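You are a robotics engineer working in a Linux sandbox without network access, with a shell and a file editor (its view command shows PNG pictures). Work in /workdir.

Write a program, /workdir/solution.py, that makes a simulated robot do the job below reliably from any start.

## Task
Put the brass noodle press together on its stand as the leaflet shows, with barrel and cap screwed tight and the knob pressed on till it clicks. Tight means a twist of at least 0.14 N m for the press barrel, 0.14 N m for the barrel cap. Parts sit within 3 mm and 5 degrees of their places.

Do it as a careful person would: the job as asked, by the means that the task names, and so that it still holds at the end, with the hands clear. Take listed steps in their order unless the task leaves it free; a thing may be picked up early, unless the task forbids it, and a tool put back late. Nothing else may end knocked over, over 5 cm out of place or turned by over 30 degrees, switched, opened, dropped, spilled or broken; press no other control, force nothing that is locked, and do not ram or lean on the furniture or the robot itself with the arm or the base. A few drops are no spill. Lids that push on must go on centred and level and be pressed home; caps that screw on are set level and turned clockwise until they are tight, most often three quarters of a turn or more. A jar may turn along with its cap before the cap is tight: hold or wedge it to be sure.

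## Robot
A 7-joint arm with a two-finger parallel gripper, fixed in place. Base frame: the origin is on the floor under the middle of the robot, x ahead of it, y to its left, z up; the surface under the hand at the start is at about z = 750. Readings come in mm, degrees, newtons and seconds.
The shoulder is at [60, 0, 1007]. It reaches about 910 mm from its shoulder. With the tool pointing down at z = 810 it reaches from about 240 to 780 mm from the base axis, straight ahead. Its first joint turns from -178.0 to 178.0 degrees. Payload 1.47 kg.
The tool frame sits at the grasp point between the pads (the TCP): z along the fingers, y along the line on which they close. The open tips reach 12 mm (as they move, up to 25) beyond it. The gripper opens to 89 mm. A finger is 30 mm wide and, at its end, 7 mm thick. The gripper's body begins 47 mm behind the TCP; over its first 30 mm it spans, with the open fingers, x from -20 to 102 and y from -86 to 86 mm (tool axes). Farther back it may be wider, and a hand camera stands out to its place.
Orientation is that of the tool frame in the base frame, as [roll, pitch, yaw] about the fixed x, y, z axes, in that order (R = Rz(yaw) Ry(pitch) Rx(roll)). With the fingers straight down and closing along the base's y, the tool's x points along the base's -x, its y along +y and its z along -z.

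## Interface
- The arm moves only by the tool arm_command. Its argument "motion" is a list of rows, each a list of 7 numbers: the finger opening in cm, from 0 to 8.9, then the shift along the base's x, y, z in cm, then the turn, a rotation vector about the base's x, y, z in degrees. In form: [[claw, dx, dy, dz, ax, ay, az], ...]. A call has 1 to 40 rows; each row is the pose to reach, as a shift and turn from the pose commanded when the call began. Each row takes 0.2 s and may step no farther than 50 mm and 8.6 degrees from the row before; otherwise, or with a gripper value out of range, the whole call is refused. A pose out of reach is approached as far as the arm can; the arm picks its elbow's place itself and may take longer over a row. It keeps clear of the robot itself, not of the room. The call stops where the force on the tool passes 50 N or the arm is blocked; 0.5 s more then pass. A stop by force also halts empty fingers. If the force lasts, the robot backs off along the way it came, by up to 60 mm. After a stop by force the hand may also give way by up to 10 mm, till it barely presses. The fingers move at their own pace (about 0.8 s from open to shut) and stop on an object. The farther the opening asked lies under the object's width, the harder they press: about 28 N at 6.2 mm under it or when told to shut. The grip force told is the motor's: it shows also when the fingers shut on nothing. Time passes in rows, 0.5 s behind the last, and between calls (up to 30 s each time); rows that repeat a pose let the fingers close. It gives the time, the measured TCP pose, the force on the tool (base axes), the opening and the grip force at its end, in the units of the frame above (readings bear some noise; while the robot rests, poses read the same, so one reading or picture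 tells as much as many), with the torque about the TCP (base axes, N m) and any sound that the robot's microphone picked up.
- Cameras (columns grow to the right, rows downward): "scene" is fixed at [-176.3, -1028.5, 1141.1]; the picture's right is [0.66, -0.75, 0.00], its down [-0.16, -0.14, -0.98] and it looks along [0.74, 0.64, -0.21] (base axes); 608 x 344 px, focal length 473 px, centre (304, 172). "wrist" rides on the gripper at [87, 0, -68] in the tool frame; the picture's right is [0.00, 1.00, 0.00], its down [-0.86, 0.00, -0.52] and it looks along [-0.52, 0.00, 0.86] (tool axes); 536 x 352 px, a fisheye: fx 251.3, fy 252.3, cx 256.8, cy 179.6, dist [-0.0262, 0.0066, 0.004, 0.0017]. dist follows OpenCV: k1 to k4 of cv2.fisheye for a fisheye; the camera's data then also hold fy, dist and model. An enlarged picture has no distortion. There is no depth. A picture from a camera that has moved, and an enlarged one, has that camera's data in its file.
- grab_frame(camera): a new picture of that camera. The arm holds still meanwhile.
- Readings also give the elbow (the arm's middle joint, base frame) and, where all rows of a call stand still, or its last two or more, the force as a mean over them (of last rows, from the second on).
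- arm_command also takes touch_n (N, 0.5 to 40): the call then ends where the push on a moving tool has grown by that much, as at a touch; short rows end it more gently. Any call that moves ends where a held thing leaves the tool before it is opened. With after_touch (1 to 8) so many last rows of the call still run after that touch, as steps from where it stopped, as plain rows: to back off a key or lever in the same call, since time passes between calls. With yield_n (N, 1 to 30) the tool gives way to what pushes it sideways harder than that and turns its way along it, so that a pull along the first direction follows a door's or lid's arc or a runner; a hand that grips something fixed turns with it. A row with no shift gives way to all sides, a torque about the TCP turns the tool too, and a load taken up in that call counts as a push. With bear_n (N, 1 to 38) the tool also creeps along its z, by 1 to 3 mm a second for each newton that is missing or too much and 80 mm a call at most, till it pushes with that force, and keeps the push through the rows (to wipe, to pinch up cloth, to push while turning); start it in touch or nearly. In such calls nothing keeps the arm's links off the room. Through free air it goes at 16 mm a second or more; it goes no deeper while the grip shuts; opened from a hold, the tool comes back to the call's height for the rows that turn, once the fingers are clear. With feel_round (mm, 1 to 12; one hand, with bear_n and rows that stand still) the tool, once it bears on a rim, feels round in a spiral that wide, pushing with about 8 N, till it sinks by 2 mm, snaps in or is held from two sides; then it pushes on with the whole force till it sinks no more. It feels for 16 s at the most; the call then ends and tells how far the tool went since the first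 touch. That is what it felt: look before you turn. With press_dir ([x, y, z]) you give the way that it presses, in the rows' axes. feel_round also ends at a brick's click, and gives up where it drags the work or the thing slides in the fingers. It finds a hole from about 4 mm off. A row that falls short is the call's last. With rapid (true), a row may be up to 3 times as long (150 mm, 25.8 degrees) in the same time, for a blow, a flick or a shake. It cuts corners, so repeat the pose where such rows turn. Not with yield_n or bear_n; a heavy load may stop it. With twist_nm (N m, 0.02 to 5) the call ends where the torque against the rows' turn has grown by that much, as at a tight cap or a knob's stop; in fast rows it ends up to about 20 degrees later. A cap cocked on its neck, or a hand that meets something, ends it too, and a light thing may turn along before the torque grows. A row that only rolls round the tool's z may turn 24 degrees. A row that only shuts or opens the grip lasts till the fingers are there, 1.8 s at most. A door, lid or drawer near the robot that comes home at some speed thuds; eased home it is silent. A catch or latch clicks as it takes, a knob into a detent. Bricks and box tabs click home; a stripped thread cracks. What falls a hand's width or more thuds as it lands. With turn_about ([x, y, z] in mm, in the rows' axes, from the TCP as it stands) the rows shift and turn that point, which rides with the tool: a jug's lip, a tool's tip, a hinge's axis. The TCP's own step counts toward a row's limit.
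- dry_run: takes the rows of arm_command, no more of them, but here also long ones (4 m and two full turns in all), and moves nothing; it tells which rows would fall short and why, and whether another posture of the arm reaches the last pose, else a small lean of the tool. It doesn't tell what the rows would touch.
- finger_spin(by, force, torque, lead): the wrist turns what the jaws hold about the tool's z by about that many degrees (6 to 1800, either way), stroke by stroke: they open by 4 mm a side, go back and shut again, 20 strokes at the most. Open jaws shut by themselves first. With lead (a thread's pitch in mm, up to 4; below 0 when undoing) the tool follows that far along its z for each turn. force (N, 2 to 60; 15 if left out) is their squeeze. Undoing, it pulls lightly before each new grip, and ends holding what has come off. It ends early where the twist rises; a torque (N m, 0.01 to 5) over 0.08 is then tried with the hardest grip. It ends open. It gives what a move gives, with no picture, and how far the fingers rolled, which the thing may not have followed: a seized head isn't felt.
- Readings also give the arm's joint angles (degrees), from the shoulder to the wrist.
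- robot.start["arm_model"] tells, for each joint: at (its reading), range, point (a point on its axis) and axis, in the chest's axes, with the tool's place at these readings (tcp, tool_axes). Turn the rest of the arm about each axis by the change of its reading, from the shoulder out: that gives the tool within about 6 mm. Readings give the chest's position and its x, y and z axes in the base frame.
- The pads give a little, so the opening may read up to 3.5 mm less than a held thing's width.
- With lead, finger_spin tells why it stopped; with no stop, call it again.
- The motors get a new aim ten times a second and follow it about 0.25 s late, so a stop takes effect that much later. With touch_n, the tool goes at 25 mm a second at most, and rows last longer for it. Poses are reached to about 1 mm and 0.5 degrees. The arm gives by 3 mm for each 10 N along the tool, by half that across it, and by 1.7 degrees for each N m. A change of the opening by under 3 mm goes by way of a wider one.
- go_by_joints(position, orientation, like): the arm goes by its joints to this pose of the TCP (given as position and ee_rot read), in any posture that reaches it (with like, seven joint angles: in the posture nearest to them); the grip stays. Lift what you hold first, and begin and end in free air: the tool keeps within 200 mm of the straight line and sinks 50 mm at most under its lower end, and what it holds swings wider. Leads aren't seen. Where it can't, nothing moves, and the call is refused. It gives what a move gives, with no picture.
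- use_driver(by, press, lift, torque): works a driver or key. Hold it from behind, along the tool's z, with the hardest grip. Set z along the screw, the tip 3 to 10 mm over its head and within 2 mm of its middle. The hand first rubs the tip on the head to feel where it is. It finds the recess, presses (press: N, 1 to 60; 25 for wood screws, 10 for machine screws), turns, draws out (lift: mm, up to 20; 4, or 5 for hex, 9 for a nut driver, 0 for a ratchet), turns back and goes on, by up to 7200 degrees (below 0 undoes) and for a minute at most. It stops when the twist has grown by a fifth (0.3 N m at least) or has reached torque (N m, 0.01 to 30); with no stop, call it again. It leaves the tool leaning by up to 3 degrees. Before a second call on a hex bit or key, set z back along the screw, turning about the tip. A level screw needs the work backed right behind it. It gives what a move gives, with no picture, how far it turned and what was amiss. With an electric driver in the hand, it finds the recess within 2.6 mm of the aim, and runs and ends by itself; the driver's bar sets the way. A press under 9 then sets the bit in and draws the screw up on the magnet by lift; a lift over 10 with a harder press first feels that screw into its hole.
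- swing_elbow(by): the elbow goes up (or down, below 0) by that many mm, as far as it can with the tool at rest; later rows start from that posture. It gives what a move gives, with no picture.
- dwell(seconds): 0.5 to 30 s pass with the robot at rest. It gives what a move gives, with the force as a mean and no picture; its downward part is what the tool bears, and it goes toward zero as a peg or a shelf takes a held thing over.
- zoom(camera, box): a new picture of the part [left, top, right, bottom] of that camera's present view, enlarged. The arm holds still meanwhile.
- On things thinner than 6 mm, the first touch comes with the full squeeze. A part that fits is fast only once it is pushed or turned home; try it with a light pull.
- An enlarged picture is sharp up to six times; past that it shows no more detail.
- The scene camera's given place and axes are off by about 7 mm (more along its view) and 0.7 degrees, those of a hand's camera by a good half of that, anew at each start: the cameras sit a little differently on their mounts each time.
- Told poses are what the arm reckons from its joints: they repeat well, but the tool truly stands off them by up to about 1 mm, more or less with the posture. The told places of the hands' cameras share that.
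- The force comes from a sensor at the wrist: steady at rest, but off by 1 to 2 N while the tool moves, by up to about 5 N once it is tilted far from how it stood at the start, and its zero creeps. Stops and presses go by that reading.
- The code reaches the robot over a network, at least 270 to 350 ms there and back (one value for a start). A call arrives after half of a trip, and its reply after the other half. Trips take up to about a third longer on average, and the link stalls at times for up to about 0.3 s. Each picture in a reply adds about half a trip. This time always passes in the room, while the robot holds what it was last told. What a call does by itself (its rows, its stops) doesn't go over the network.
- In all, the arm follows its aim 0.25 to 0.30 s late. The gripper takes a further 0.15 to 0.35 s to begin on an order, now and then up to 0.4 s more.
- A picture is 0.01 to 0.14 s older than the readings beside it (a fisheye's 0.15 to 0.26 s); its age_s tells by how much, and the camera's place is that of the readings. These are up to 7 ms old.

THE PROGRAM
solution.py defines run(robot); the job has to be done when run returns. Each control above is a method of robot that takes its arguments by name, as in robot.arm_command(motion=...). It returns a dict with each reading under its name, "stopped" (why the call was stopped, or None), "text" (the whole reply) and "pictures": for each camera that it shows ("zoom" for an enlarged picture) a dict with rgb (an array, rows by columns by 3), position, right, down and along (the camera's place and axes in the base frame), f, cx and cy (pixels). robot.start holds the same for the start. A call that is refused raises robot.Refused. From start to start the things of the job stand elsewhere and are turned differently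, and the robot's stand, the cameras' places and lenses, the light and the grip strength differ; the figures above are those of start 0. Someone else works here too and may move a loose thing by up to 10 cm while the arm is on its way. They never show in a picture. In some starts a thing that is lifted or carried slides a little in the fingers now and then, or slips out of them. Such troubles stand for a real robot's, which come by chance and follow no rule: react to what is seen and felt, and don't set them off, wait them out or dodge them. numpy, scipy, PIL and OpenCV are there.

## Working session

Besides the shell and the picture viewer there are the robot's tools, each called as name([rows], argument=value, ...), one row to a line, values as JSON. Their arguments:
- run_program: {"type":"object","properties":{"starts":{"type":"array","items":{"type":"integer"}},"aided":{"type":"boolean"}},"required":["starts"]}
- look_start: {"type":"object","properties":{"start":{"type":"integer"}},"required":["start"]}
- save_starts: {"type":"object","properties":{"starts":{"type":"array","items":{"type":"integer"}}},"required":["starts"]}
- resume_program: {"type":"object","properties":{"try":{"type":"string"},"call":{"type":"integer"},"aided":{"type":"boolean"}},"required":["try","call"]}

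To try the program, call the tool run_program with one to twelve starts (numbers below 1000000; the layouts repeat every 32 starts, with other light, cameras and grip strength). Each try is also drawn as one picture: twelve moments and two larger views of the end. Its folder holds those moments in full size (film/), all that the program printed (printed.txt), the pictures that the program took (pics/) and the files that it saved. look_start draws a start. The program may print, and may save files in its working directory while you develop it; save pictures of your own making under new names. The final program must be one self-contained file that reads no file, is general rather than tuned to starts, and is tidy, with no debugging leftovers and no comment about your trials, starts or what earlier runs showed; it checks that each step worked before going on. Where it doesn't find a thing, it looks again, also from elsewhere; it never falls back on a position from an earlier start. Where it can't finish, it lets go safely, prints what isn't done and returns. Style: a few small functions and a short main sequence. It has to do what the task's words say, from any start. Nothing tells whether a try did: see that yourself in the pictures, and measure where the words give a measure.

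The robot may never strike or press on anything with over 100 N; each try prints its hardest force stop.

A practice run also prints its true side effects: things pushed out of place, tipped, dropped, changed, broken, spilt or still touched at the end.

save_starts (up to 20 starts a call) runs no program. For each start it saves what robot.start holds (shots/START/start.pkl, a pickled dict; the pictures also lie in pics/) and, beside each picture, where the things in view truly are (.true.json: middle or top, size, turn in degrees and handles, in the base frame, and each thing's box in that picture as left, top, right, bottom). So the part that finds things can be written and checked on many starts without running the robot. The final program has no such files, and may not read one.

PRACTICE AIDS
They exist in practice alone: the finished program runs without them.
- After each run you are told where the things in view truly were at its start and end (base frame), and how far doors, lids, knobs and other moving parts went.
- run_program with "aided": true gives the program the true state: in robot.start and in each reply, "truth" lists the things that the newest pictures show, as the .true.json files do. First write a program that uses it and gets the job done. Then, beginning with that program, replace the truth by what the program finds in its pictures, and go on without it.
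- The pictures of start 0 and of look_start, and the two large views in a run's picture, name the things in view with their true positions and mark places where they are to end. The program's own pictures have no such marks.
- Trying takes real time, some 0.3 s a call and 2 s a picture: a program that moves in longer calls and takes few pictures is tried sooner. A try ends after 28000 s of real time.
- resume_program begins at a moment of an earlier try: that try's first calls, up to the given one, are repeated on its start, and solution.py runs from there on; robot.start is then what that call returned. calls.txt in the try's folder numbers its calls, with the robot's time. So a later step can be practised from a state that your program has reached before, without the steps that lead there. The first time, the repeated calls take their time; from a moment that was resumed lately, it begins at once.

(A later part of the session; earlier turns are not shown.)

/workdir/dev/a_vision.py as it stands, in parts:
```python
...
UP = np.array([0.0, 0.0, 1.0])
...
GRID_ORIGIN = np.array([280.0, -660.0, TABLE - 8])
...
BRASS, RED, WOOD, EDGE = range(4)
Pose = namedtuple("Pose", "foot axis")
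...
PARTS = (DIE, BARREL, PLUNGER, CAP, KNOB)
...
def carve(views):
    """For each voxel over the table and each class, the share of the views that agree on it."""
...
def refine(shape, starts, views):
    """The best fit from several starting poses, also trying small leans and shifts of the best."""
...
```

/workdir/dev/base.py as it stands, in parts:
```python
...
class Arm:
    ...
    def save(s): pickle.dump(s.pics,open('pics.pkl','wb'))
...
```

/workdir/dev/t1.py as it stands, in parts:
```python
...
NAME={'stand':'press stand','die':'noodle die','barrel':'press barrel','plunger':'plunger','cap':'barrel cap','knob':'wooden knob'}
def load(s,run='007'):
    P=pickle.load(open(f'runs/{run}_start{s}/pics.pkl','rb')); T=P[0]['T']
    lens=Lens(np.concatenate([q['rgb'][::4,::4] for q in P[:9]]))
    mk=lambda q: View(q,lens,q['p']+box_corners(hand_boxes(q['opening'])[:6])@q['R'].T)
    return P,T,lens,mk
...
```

run_program(starts=[1,4,10,12,2,11], aided=true)

```text
start 1: the program ran to its end; ended at 114 s after 58 calls; force stops 0; side effects: none; picture: runs/007_start1/film.png
truly, at the start (base frame, mm): press stand middle [573.0, -392.0, 780.0], turned 23.0 degrees; noodle die middle [487.0, -139.0, 769.0], turned -89.0 degrees; plunger middle [552.0, 214.0, 763.0], turned 36.0 degrees; press barrel middle [572.0, -167.0, 805.0], turned 123.0 degrees; barrel cap middle [466.0, -60.0, 769.0], turned 46.0 degrees; wooden knob middle [556.0, -40.0, 775.0], turned -53.0 degrees; press board middle [540.0, -38.0, 758.0], turned -89.0 degrees
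truly, at the end (base frame, mm): press stand middle [573.0, -392.0, 780.0], turned 23.0 degrees; noodle die middle [487.0, -139.0, 769.0], turned -89.0 degrees; plunger middle [552.0, 214.0, 763.0], turned 36.0 degrees; press barrel middle [572.0, -167.0, 805.0], turned 123.0 degrees; barrel cap middle [466.0, -60.0, 769.0], turned 46.0 degrees; wooden knob middle [556.0, -40.0, 775.0], turned -53.0 degrees; press board middle [540.0, -38.0, 758.0], turned -89.0 degrees; teaspoon middle [695.0, -20.0, 757.0], turned -84.0 degrees; tumbler middle [730.0, -155.0, 796.0], turned -90.0 degrees; mug middle [865.0, -175.0, 797.0], turned 110.0 degrees; canteen tray middle [900.0, 120.0, 761.0], turned -88.0 degrees

start 4: the program ran to its end; ended at 109 s after 58 calls; force stops 0; side effects: none; picture: runs/007_start4/film.png
truly, at the start (base frame, mm): press stand middle [559.0, -245.0, 780.0], turned 86.0 degrees; noodle die middle [553.0, -90.0, 769.0], turned -90.0 degrees; plunger middle [685.0, -275.0, 809.0], turned 43.0 degrees; press barrel middle [698.0, -160.0, 803.0], turned 89.0 degrees; barrel cap middle [486.0, -12.0, 768.0], turned -97.0 degrees; wooden knob middle [600.0, 60.0, 775.0], turned 100.0 degrees; press board middle [608.0, 10.0, 758.0], turned -90.0 degrees; tumbler middle [780.0, -105.0, 796.0], turned -90.0 degrees
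truly, at the end (base frame, mm): press stand middle [559.0, -245.0, 780.0], turned 86.0 degrees; noodle die middle [553.0, -90.0, 769.0], turned -90.0 degrees; plunger middle [685.0, -275.0, 809.0], turned 43.0 degrees; press barrel middle [698.0, -160.0, 803.0], turned 89.0 degrees; barrel cap middle [486.0, -12.0, 768.0], turned -97.0 degrees; wooden knob middle [600.0, 60.0, 775.0], turned 100.0 degrees; press board middle [608.0, 10.0, 758.0], turned -90.0 degrees; teaspoon middle [745.0, 30.0, 757.0], turned -84.0 degrees; tumbler middle [780.0, -105.0, 796.0], turned -90.0 degrees; canteen tray middle [950.0, 170.0, 761.0], turned -88.0 degrees

start 10: the program ran to its end; ended at 109 s after 58 calls; force stops 0; side effects: none; picture: runs/007_start10/film.png
truly, at the start (base frame, mm): press stand middle [583.0, -292.0, 780.0], turned -30.0 degrees; noodle die middle [493.0, -46.0, 769.0], turned -91.0 degrees; plunger middle [562.0, -188.0, 770.0], turned -2.0 degrees; press barrel middle [471.0, 35.0, 805.0], turned -103.0 degrees; barrel cap middle [429.0, 120.0, 768.0], turned -86.0 degrees; wooden knob middle [464.0, -174.0, 767.0], turned 36.0 degrees; press board middle [550.0, 54.0, 758.0], turned -91.0 degrees; tumbler middle [730.0, -55.0, 796.0], turned -90.0 degrees
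truly, at the end (base frame, mm): press stand middle [583.0, -292.0, 780.0], turned -30.0 degrees; noodle die middle [493.0, -46.0, 769.0], turned -91.0 degrees; plunger middle [562.0, -188.0, 770.0], turned -2.0 degrees; press barrel middle [471.0, 35.0, 805.0], turned -103.0 degrees; barrel cap middle [429.0, 120.0, 768.0], turned -86.0 degrees; wooden knob middle [464.0, -174.0, 767.0], turned 36.0 degrees; press board middle [550.0, 54.0, 758.0], turned -91.0 degrees; tumbler middle [730.0, -55.0, 796.0], turned -90.0 degrees; teaspoon middle [695.0, 80.0, 757.0], turned -84.0 degrees; mug middle [865.0, -75.0, 797.0], turned 110.0 degrees

start 12: the program ran to its end; ended at 109 s after 58 calls; force stops 0; side effects: none; picture: runs/007_start12/film.png
truly, at the start (base frame, mm): press stand middle [605.0, -271.0, 780.0], turned -156.0 degrees; noodle die middle [503.0, -40.0, 769.0], turned -90.0 degrees; plunger middle [538.0, 162.0, 817.0], turned 9.0 degrees; press barrel middle [461.0, -128.0, 802.0], turned 77.0 degrees; barrel cap middle [453.0, 161.0, 769.0], turned 126.0 degrees; wooden knob middle [623.0, 251.0, 768.0], turned -9.0 degrees
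truly, at the end (base frame, mm): press stand middle [605.0, -271.0, 780.0], turned -156.0 degrees; noodle die middle [503.0, -40.0, 769.0], turned -90.0 degrees; plunger middle [538.0, 162.0, 817.0], turned 9.0 degrees; press barrel middle [461.0, -128.0, 802.0], turned 77.0 degrees; barrel cap middle [453.0, 161.0, 769.0], turned 126.0 degrees; wooden knob middle [623.0, 251.0, 768.0], turned -9.0 degrees; press board middle [558.0, 60.0, 758.0], turned -90.0 degrees; teaspoon middle [695.0, 80.0, 757.0], turned -84.0 degrees; canteen tray middle [900.0, 220.0, 761.0], turned -88.0 degrees; milk jug middle [900.0, 470.0, 800.0], turned 0.0 degrees; tumbler middle [730.0, -55.0, 796.0], turned -90.0 degrees

start 2: the program ran to its end; ended at 118 s after 58 calls; force stops 0; side effects: none; picture: runs/007_start2/film.png
truly, at the start (base frame, mm): press stand middle [681.0, -251.0, 780.0], turned 80.0 degrees; noodle die middle [603.0, -40.0, 769.0], turned -90.0 degrees; plunger middle [707.0, 38.0, 817.0], turned 69.0 degrees; press barrel middle [702.0, 242.0, 802.0], turned -48.0 degrees; barrel cap middle [573.0, 200.0, 769.0], turned -144.0 degrees; wooden knob middle [709.0, 127.0, 775.0], turned 95.0 degrees; press board middle [658.0, 60.0, 758.0], turned -90.0 degrees
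truly, at the end (base frame, mm): press stand middle [681.0, -251.0, 780.0], turned 80.0 degrees; noodle die middle [603.0, -40.0, 769.0], turned -90.0 degrees; plunger middle [707.0, 38.0, 817.0], turned 69.0 degrees; press barrel middle [702.0, 242.0, 802.0], turned -48.0 degrees; barrel cap middle [573.0, 200.0, 769.0], turned -144.0 degrees; wooden knob middle [709.0, 127.0, 775.0], turned 95.0 degrees; press board middle [658.0, 60.0, 758.0], turned -90.0 degrees; teaspoon middle [795.0, 80.0, 757.0], turned -84.0 degrees; tumbler middle [830.0, -55.0, 796.0], turned -90.0 degrees; canteen tray middle [1000.0, 220.0, 761.0], turned -88.0 degrees; mug middle [965.0, -75.0, 797.0], turned 110.0 degrees

start 11: the program ran to its end; ended at 112 s after 58 calls; force stops 0; side effects: none; picture: runs/007_start11/film.png
truly, at the start (base frame, mm): press stand middle [515.0, -437.0, 780.0], turned 106.0 degrees; noodle die middle [503.0, -190.0, 769.0], turned -90.0 degrees; plunger middle [584.0, -135.0, 817.0], turned 16.0 degrees; press barrel middle [674.0, -366.0, 797.0], turned 60.0 degrees; barrel cap middle [432.0, -51.0, 767.0], turned -142.0 degrees; wooden knob middle [422.0, -195.0, 767.0], turned -49.0 degrees
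truly, at the end (base frame, mm): press stand middle [515.0, -437.0, 780.0], turned 106.0 degrees; noodle die middle [503.0, -190.0, 769.0], turned -90.0 degrees; plunger middle [584.0, -135.0, 817.0], turned 16.0 degrees; press barrel middle [674.0, -366.0, 797.0], turned 60.0 degrees; barrel cap middle [432.0, -51.0, 767.0], turned -142.0 degrees; wooden knob middle [422.0, -195.0, 767.0], turned -49.0 degrees; press board middle [558.0, -90.0, 758.0], turned -90.0 degrees; teaspoon middle [695.0, -70.0, 757.0], turned -84.0 degrees; tumbler middle [730.0, -205.0, 796.0], turned -90.0 degrees
```

```bash
cd /workdir; ls runs | tail -3; python3 dev/t1.py 1 4 10 12 2 11 | sed 's/np.float64//g; s/array//g'
```

```text
007_start12
007_start2
007_start4
1 stand [(0.29), (0.16), (0.07)] (([ 6.3, -6.3, -0. ]), (0.0))
  cal 0.57 (([ 0.4,  1. , -0. ]), (0.0)) [-1.84  0.33  9.73] [-0.45 -0.22  0.18] free (([0.3, 0.9, 0.1]), (0.2)) 1.0 2.1
  die      tilt   0 0.65 [1.  0.8 1.5] 2.0 close 0.64 [0.9 0.8 0.2] 1.2 t 1.5 0.4
  barrel   tilt   0 0.59 [0.8 1.1 1.1] 0.2 close 0.63 [0.6 0.7 0.2] 0.0 t 6.9 0.9
  plunger  tilt  98 0.48 [-0.4  2.8  3.6] -4.0 close 0.43 [ 0.5  1.3 -0.7] 0.5 t 3.5 0.5
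  cap      tilt   0 0.59 [-0.   1.5  1.3] 1.0 close 0.71 [-0.   1.3  0.9] 0.4 t 4.1 0.7
  knob     tilt   0 0.46 [ 0.8  1.8 -0.6] 2.3 close 0.52 [ 0.6  1.7 -0.3] 0.9 t 3.0 0.3
4 stand [(0.29), (0.14), (0.14)] (([-1.3,  1.2,  0. ]), (0.0))
  cal 0.49 (([0.2, 0.1, 0. ]), (0.0)) [ 0.14 -3.19 -0.79] [ 0.1  -0.02  0.22] free (([0.2, 0.1, 0.2]), (0.1)) 0.9 2.4
  die      tilt   0 0.50 [ 0.4 -0.3  0.4] 1.7 close 0.67 [ 0.3 -0.  -0. ] 0.8 t 1.5 0.3
  barrel   tilt  13 0.45 [ 1.2 -0.1 -0.2] -0.0 close 0.50 [ 0.7 -0.   0.1] -0.0 t 6.3 0.9
  plunger  tilt   0 0.42 [ 0.2 -0.7  0. ] 0.1 close 0.41 [ 0.  -0.3  0.7] 0.3 t 3.8 0.5
  cap      tilt  14 0.51 [ 0.1 -0.1 -0.5] 1.0 close 0.60 [ 0.1 -0.3  0.6] 0.4 t 4.5 0.7
  knob     tilt   0 0.39 [ 2.3  0.1 -0.4] 26.3 close 0.40 [ 0.6 -0.1  0.4] 0.9 t 3.2 0.4
10 stand [(0.41), (0.14), (0.06)] (([ 0.8,  0.6, -0. ]), (0.0))
  cal 0.54 (([ 0.7, -0.4, -0. ]), (0.0)) [-2.12  1.42 -2.28] [ 0.04 -0.01  0.3 ] free (([ 0.6, -0.4,  0.1]), (0.2)) 0.8 2.4
  die      tilt   0 0.53 [ 1.   0.9 -0.1] 0.3 close 0.58 [ 0.7  0.3 -0.5] 2.6 t 1.6 0.4
  barrel   tilt   0 0.50 [1.4 0.5 0.3] 0.3 close 0.52 [ 0.6 -0.1  0.3] 0.2 t 6.8 0.9
  plunger  tilt  90 0.47 [ 0.3 -0.8 -0.8] -0.4 close 0.44 [ 0.4 -0.8 -0.8] -0.2 t 3.2 0.4
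  cap      tilt  15 0.55 [ 1.2  0.1 -1.4] 0.8 close 0.62 [ 1.2 -0.1 -0. ] -0.5 t 3.9 0.6
  knob     tilt 180 0.51 [ 1.2  0.3 -1. ] -0.8 close 0.54 [ 1.1  0.2 -0.2] -0.1 t 3.1 0.4
12 stand [(0.32), (0.15), (0.07)] (([-5.5, -0.3,  0. ]), (0.0))
  cal 0.51 (([-1.3,  0.9,  0. ]), (0.0)) [-2.17 -0.74 -2.86] [ 0.2   0.11 -0.5 ] free (([-1.2,  0.9,  0.1]), (0.1)) 0.9 2.4
  die      tilt   0 0.52 [-1.2  0.5  1.2] 2.0 close 0.68 [-0.8  0.4  0.5] 1.0 t 1.5 0.3
  barrel   tilt   9 0.48 [-0.7  0.9  1. ] -1.0 close 0.56 [-1.3  0.7  0.2] -0.4 t 6.4 0.9
  plunger  tilt   0 0.55 [-1.2  0.3  2.9] 0.2 close 0.47 [-1.1  0.4  0.8] 0.1 t 3.6 0.5
  cap      tilt   0 0.51 [-0.8  0.6  1.7] 4.4 close 0.67 [-1.2  0.1  1.3] 0.2 t 4.2 0.7
  knob     tilt  63 0.41 [-1.8 -0.3 -2.2] 6.8 close 0.46 [-1.6  0.2  0.2] -0.8 t 3.2 0.4
2 stand [(0.3), (0.25), (0.19)] (([ 1.2, -2.5, -0. ]), (0.0))
  cal 0.55 (([ 0.1,  0.9, -0. ]), (0.0)) [ 3.75 -1.8   2.46] [-0.18  0.32  0.16] free (([0.1, 0.9, 0.1]), (0.2)) 0.9 2.4
  die      tilt   0 0.62 [-0.7  0.4  0.5] 2.1 close 0.69 [-0.2  0.4  0.2] 1.2 t 1.6 0.3
  barrel   tilt  10 0.52 [-0.3  0.2  0.6] 0.3 close 0.58 [-0.5  0.5  0.5] 0.0 t 6.1 0.8
  plunger  tilt   0 0.54 [-0.8  0.1  2. ] 0.3 close 0.50 [-0.3  0.4  0.9] 0.2 t 3.5 0.5
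  cap      tilt   0 0.58 [0.1 0.2 2.2] 1.6 close 0.68 [-0.5  0.4  0.7] 0.1 t 4.0 0.7
  knob     tilt   0 0.47 [3.6 1.  1.7] 60.6 close 0.30 [0.3 0.4 6.1] 60.2 t 3.1 0.4
11 stand [(0.29), (0.31), (0.08)] (([-2.9,  0.7,  0. ]), (0.0))
  cal 0.45 (([0.5, 0.2, 0. ]), (0.0)) [ 0.54 -2.61 -4.14] [-0.12 -0.17 -0.41] free (([0.5, 0.2, 0.1]), (0.0)) 1.0 2.3
  die      tilt   0 0.45 [0.5 1.4 1.1] 2.7 close 0.62 [ 0.4  0.4 -0. ] 0.4 t 1.5 0.3
  barrel   tilt   0 0.34 [1.2 1.6 1.1] 1.2 close 0.43 [0.4 0.9 0.9] 0.5 t 6.2 0.9
  plunger  tilt   0 0.45 [0.3 0.4 2.1] 0.2 close 0.42 [0.3 0.8 0.9] 0.2 t 3.6 0.5
  cap      tilt  13 0.40 [-1.   0.3 -0.5] 7.6 close 0.55 [0.1 0.3 0.6] -0.5 t 4.0 0.6
  knob     tilt   0 0.33 [ 1.7 -0.1 -1.8] 27.3 close 0.45 [0.3 0.7 0.2] 1.2 t 2.8 0.3
```

```bash
cd /workdir
cat > dev/t3.py <<'EOF'
from t1 import *
tiles=[]
for s in (1,4,10,12,2,11):
    P,T,lens,mk=load(s); lens.shift,lens.turn,_=pickle.load(open(f'dev/cal{s}.pkl','rb'))
    V=[mk(q) for q in P]; vol=carve(V[:14])
    E=vol[EDGE]>.9; E[:,:,:7]=0; h=(E*np.arange(E.shape[2])).max(2)
    im=cv2.applyColorMap((h*4.7).astype(np.uint8),cv2.COLORMAP_JET)[...,::-1].copy(); im[h==0]=0; im[(h==0)&(vol[WOOD][:,:,4]>.7)]=(120,90,60)
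    im=cv2.resize(im,None,fx=2,fy=2,interpolation=0)
    for n,t in T.items():
        c=(np.array(t['centre'])-GRID_ORIGIN)/2
        if n in ('tumbler','mug') or n in NAME.values(): cv2.circle(im,(int(c[1]),int(c[0])),int(t['size'][0]/4),(255,255,255),1)
    tiles.append(im)
    if s in (4,11,2):
      for part in PARTS:
        row=[]
        for o in PARTS:
            t=T[NAME[o.name]]; c=np.array([*t['centre'][:2],t['foot_top_z'][0]+min(t['size'][2]/2,10)]); W=[v for v in V if v.picture['tag']==NAME[o.name]]
            row.append(refine(part,[Pose(c-UP*z,UP) for z in (3,10,18)],W)[1])
        print(s,part.name,np.round(row,2))
Image.fromarray(np.vstack([np.hstack(tiles[i:i+3]) for i in (0,3)])).save('pics/m.png')
EOF
python3 dev/t3.py
```

```text
4 die [0.67 0.29 0.18 0.29 0.35]
4 barrel [0.16 0.51 0.07 0.17 0.09]
4 plunger [0.3  0.28 0.42 0.25 0.26]
4 cap [0.18 0.26 0.11 0.6  0.15]
4 knob [0.4  0.27 0.22 0.33 0.4 ]
2 die [0.69 0.33 0.26 0.38 0.31]
2 barrel [0.19 0.58 0.11 0.22 0.12]
2 plunger [0.35 0.34 0.51 0.28 0.23]
2 cap [0.22 0.36 0.18 0.68 0.18]
2 knob [0.45 0.36 0.27 0.25 0.48]
11 die [0.63 0.26 0.25 0.35 0.34]
11 barrel [0.17 0.43 0.12 0.21 0.15]
11 plunger [0.28 0.31 0.43 0.3  0.35]
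11 cap [0.24 0.28 0.2  0.55 0.2 ]
11 knob [0.4  0.34 0.25 0.35 0.45]
```

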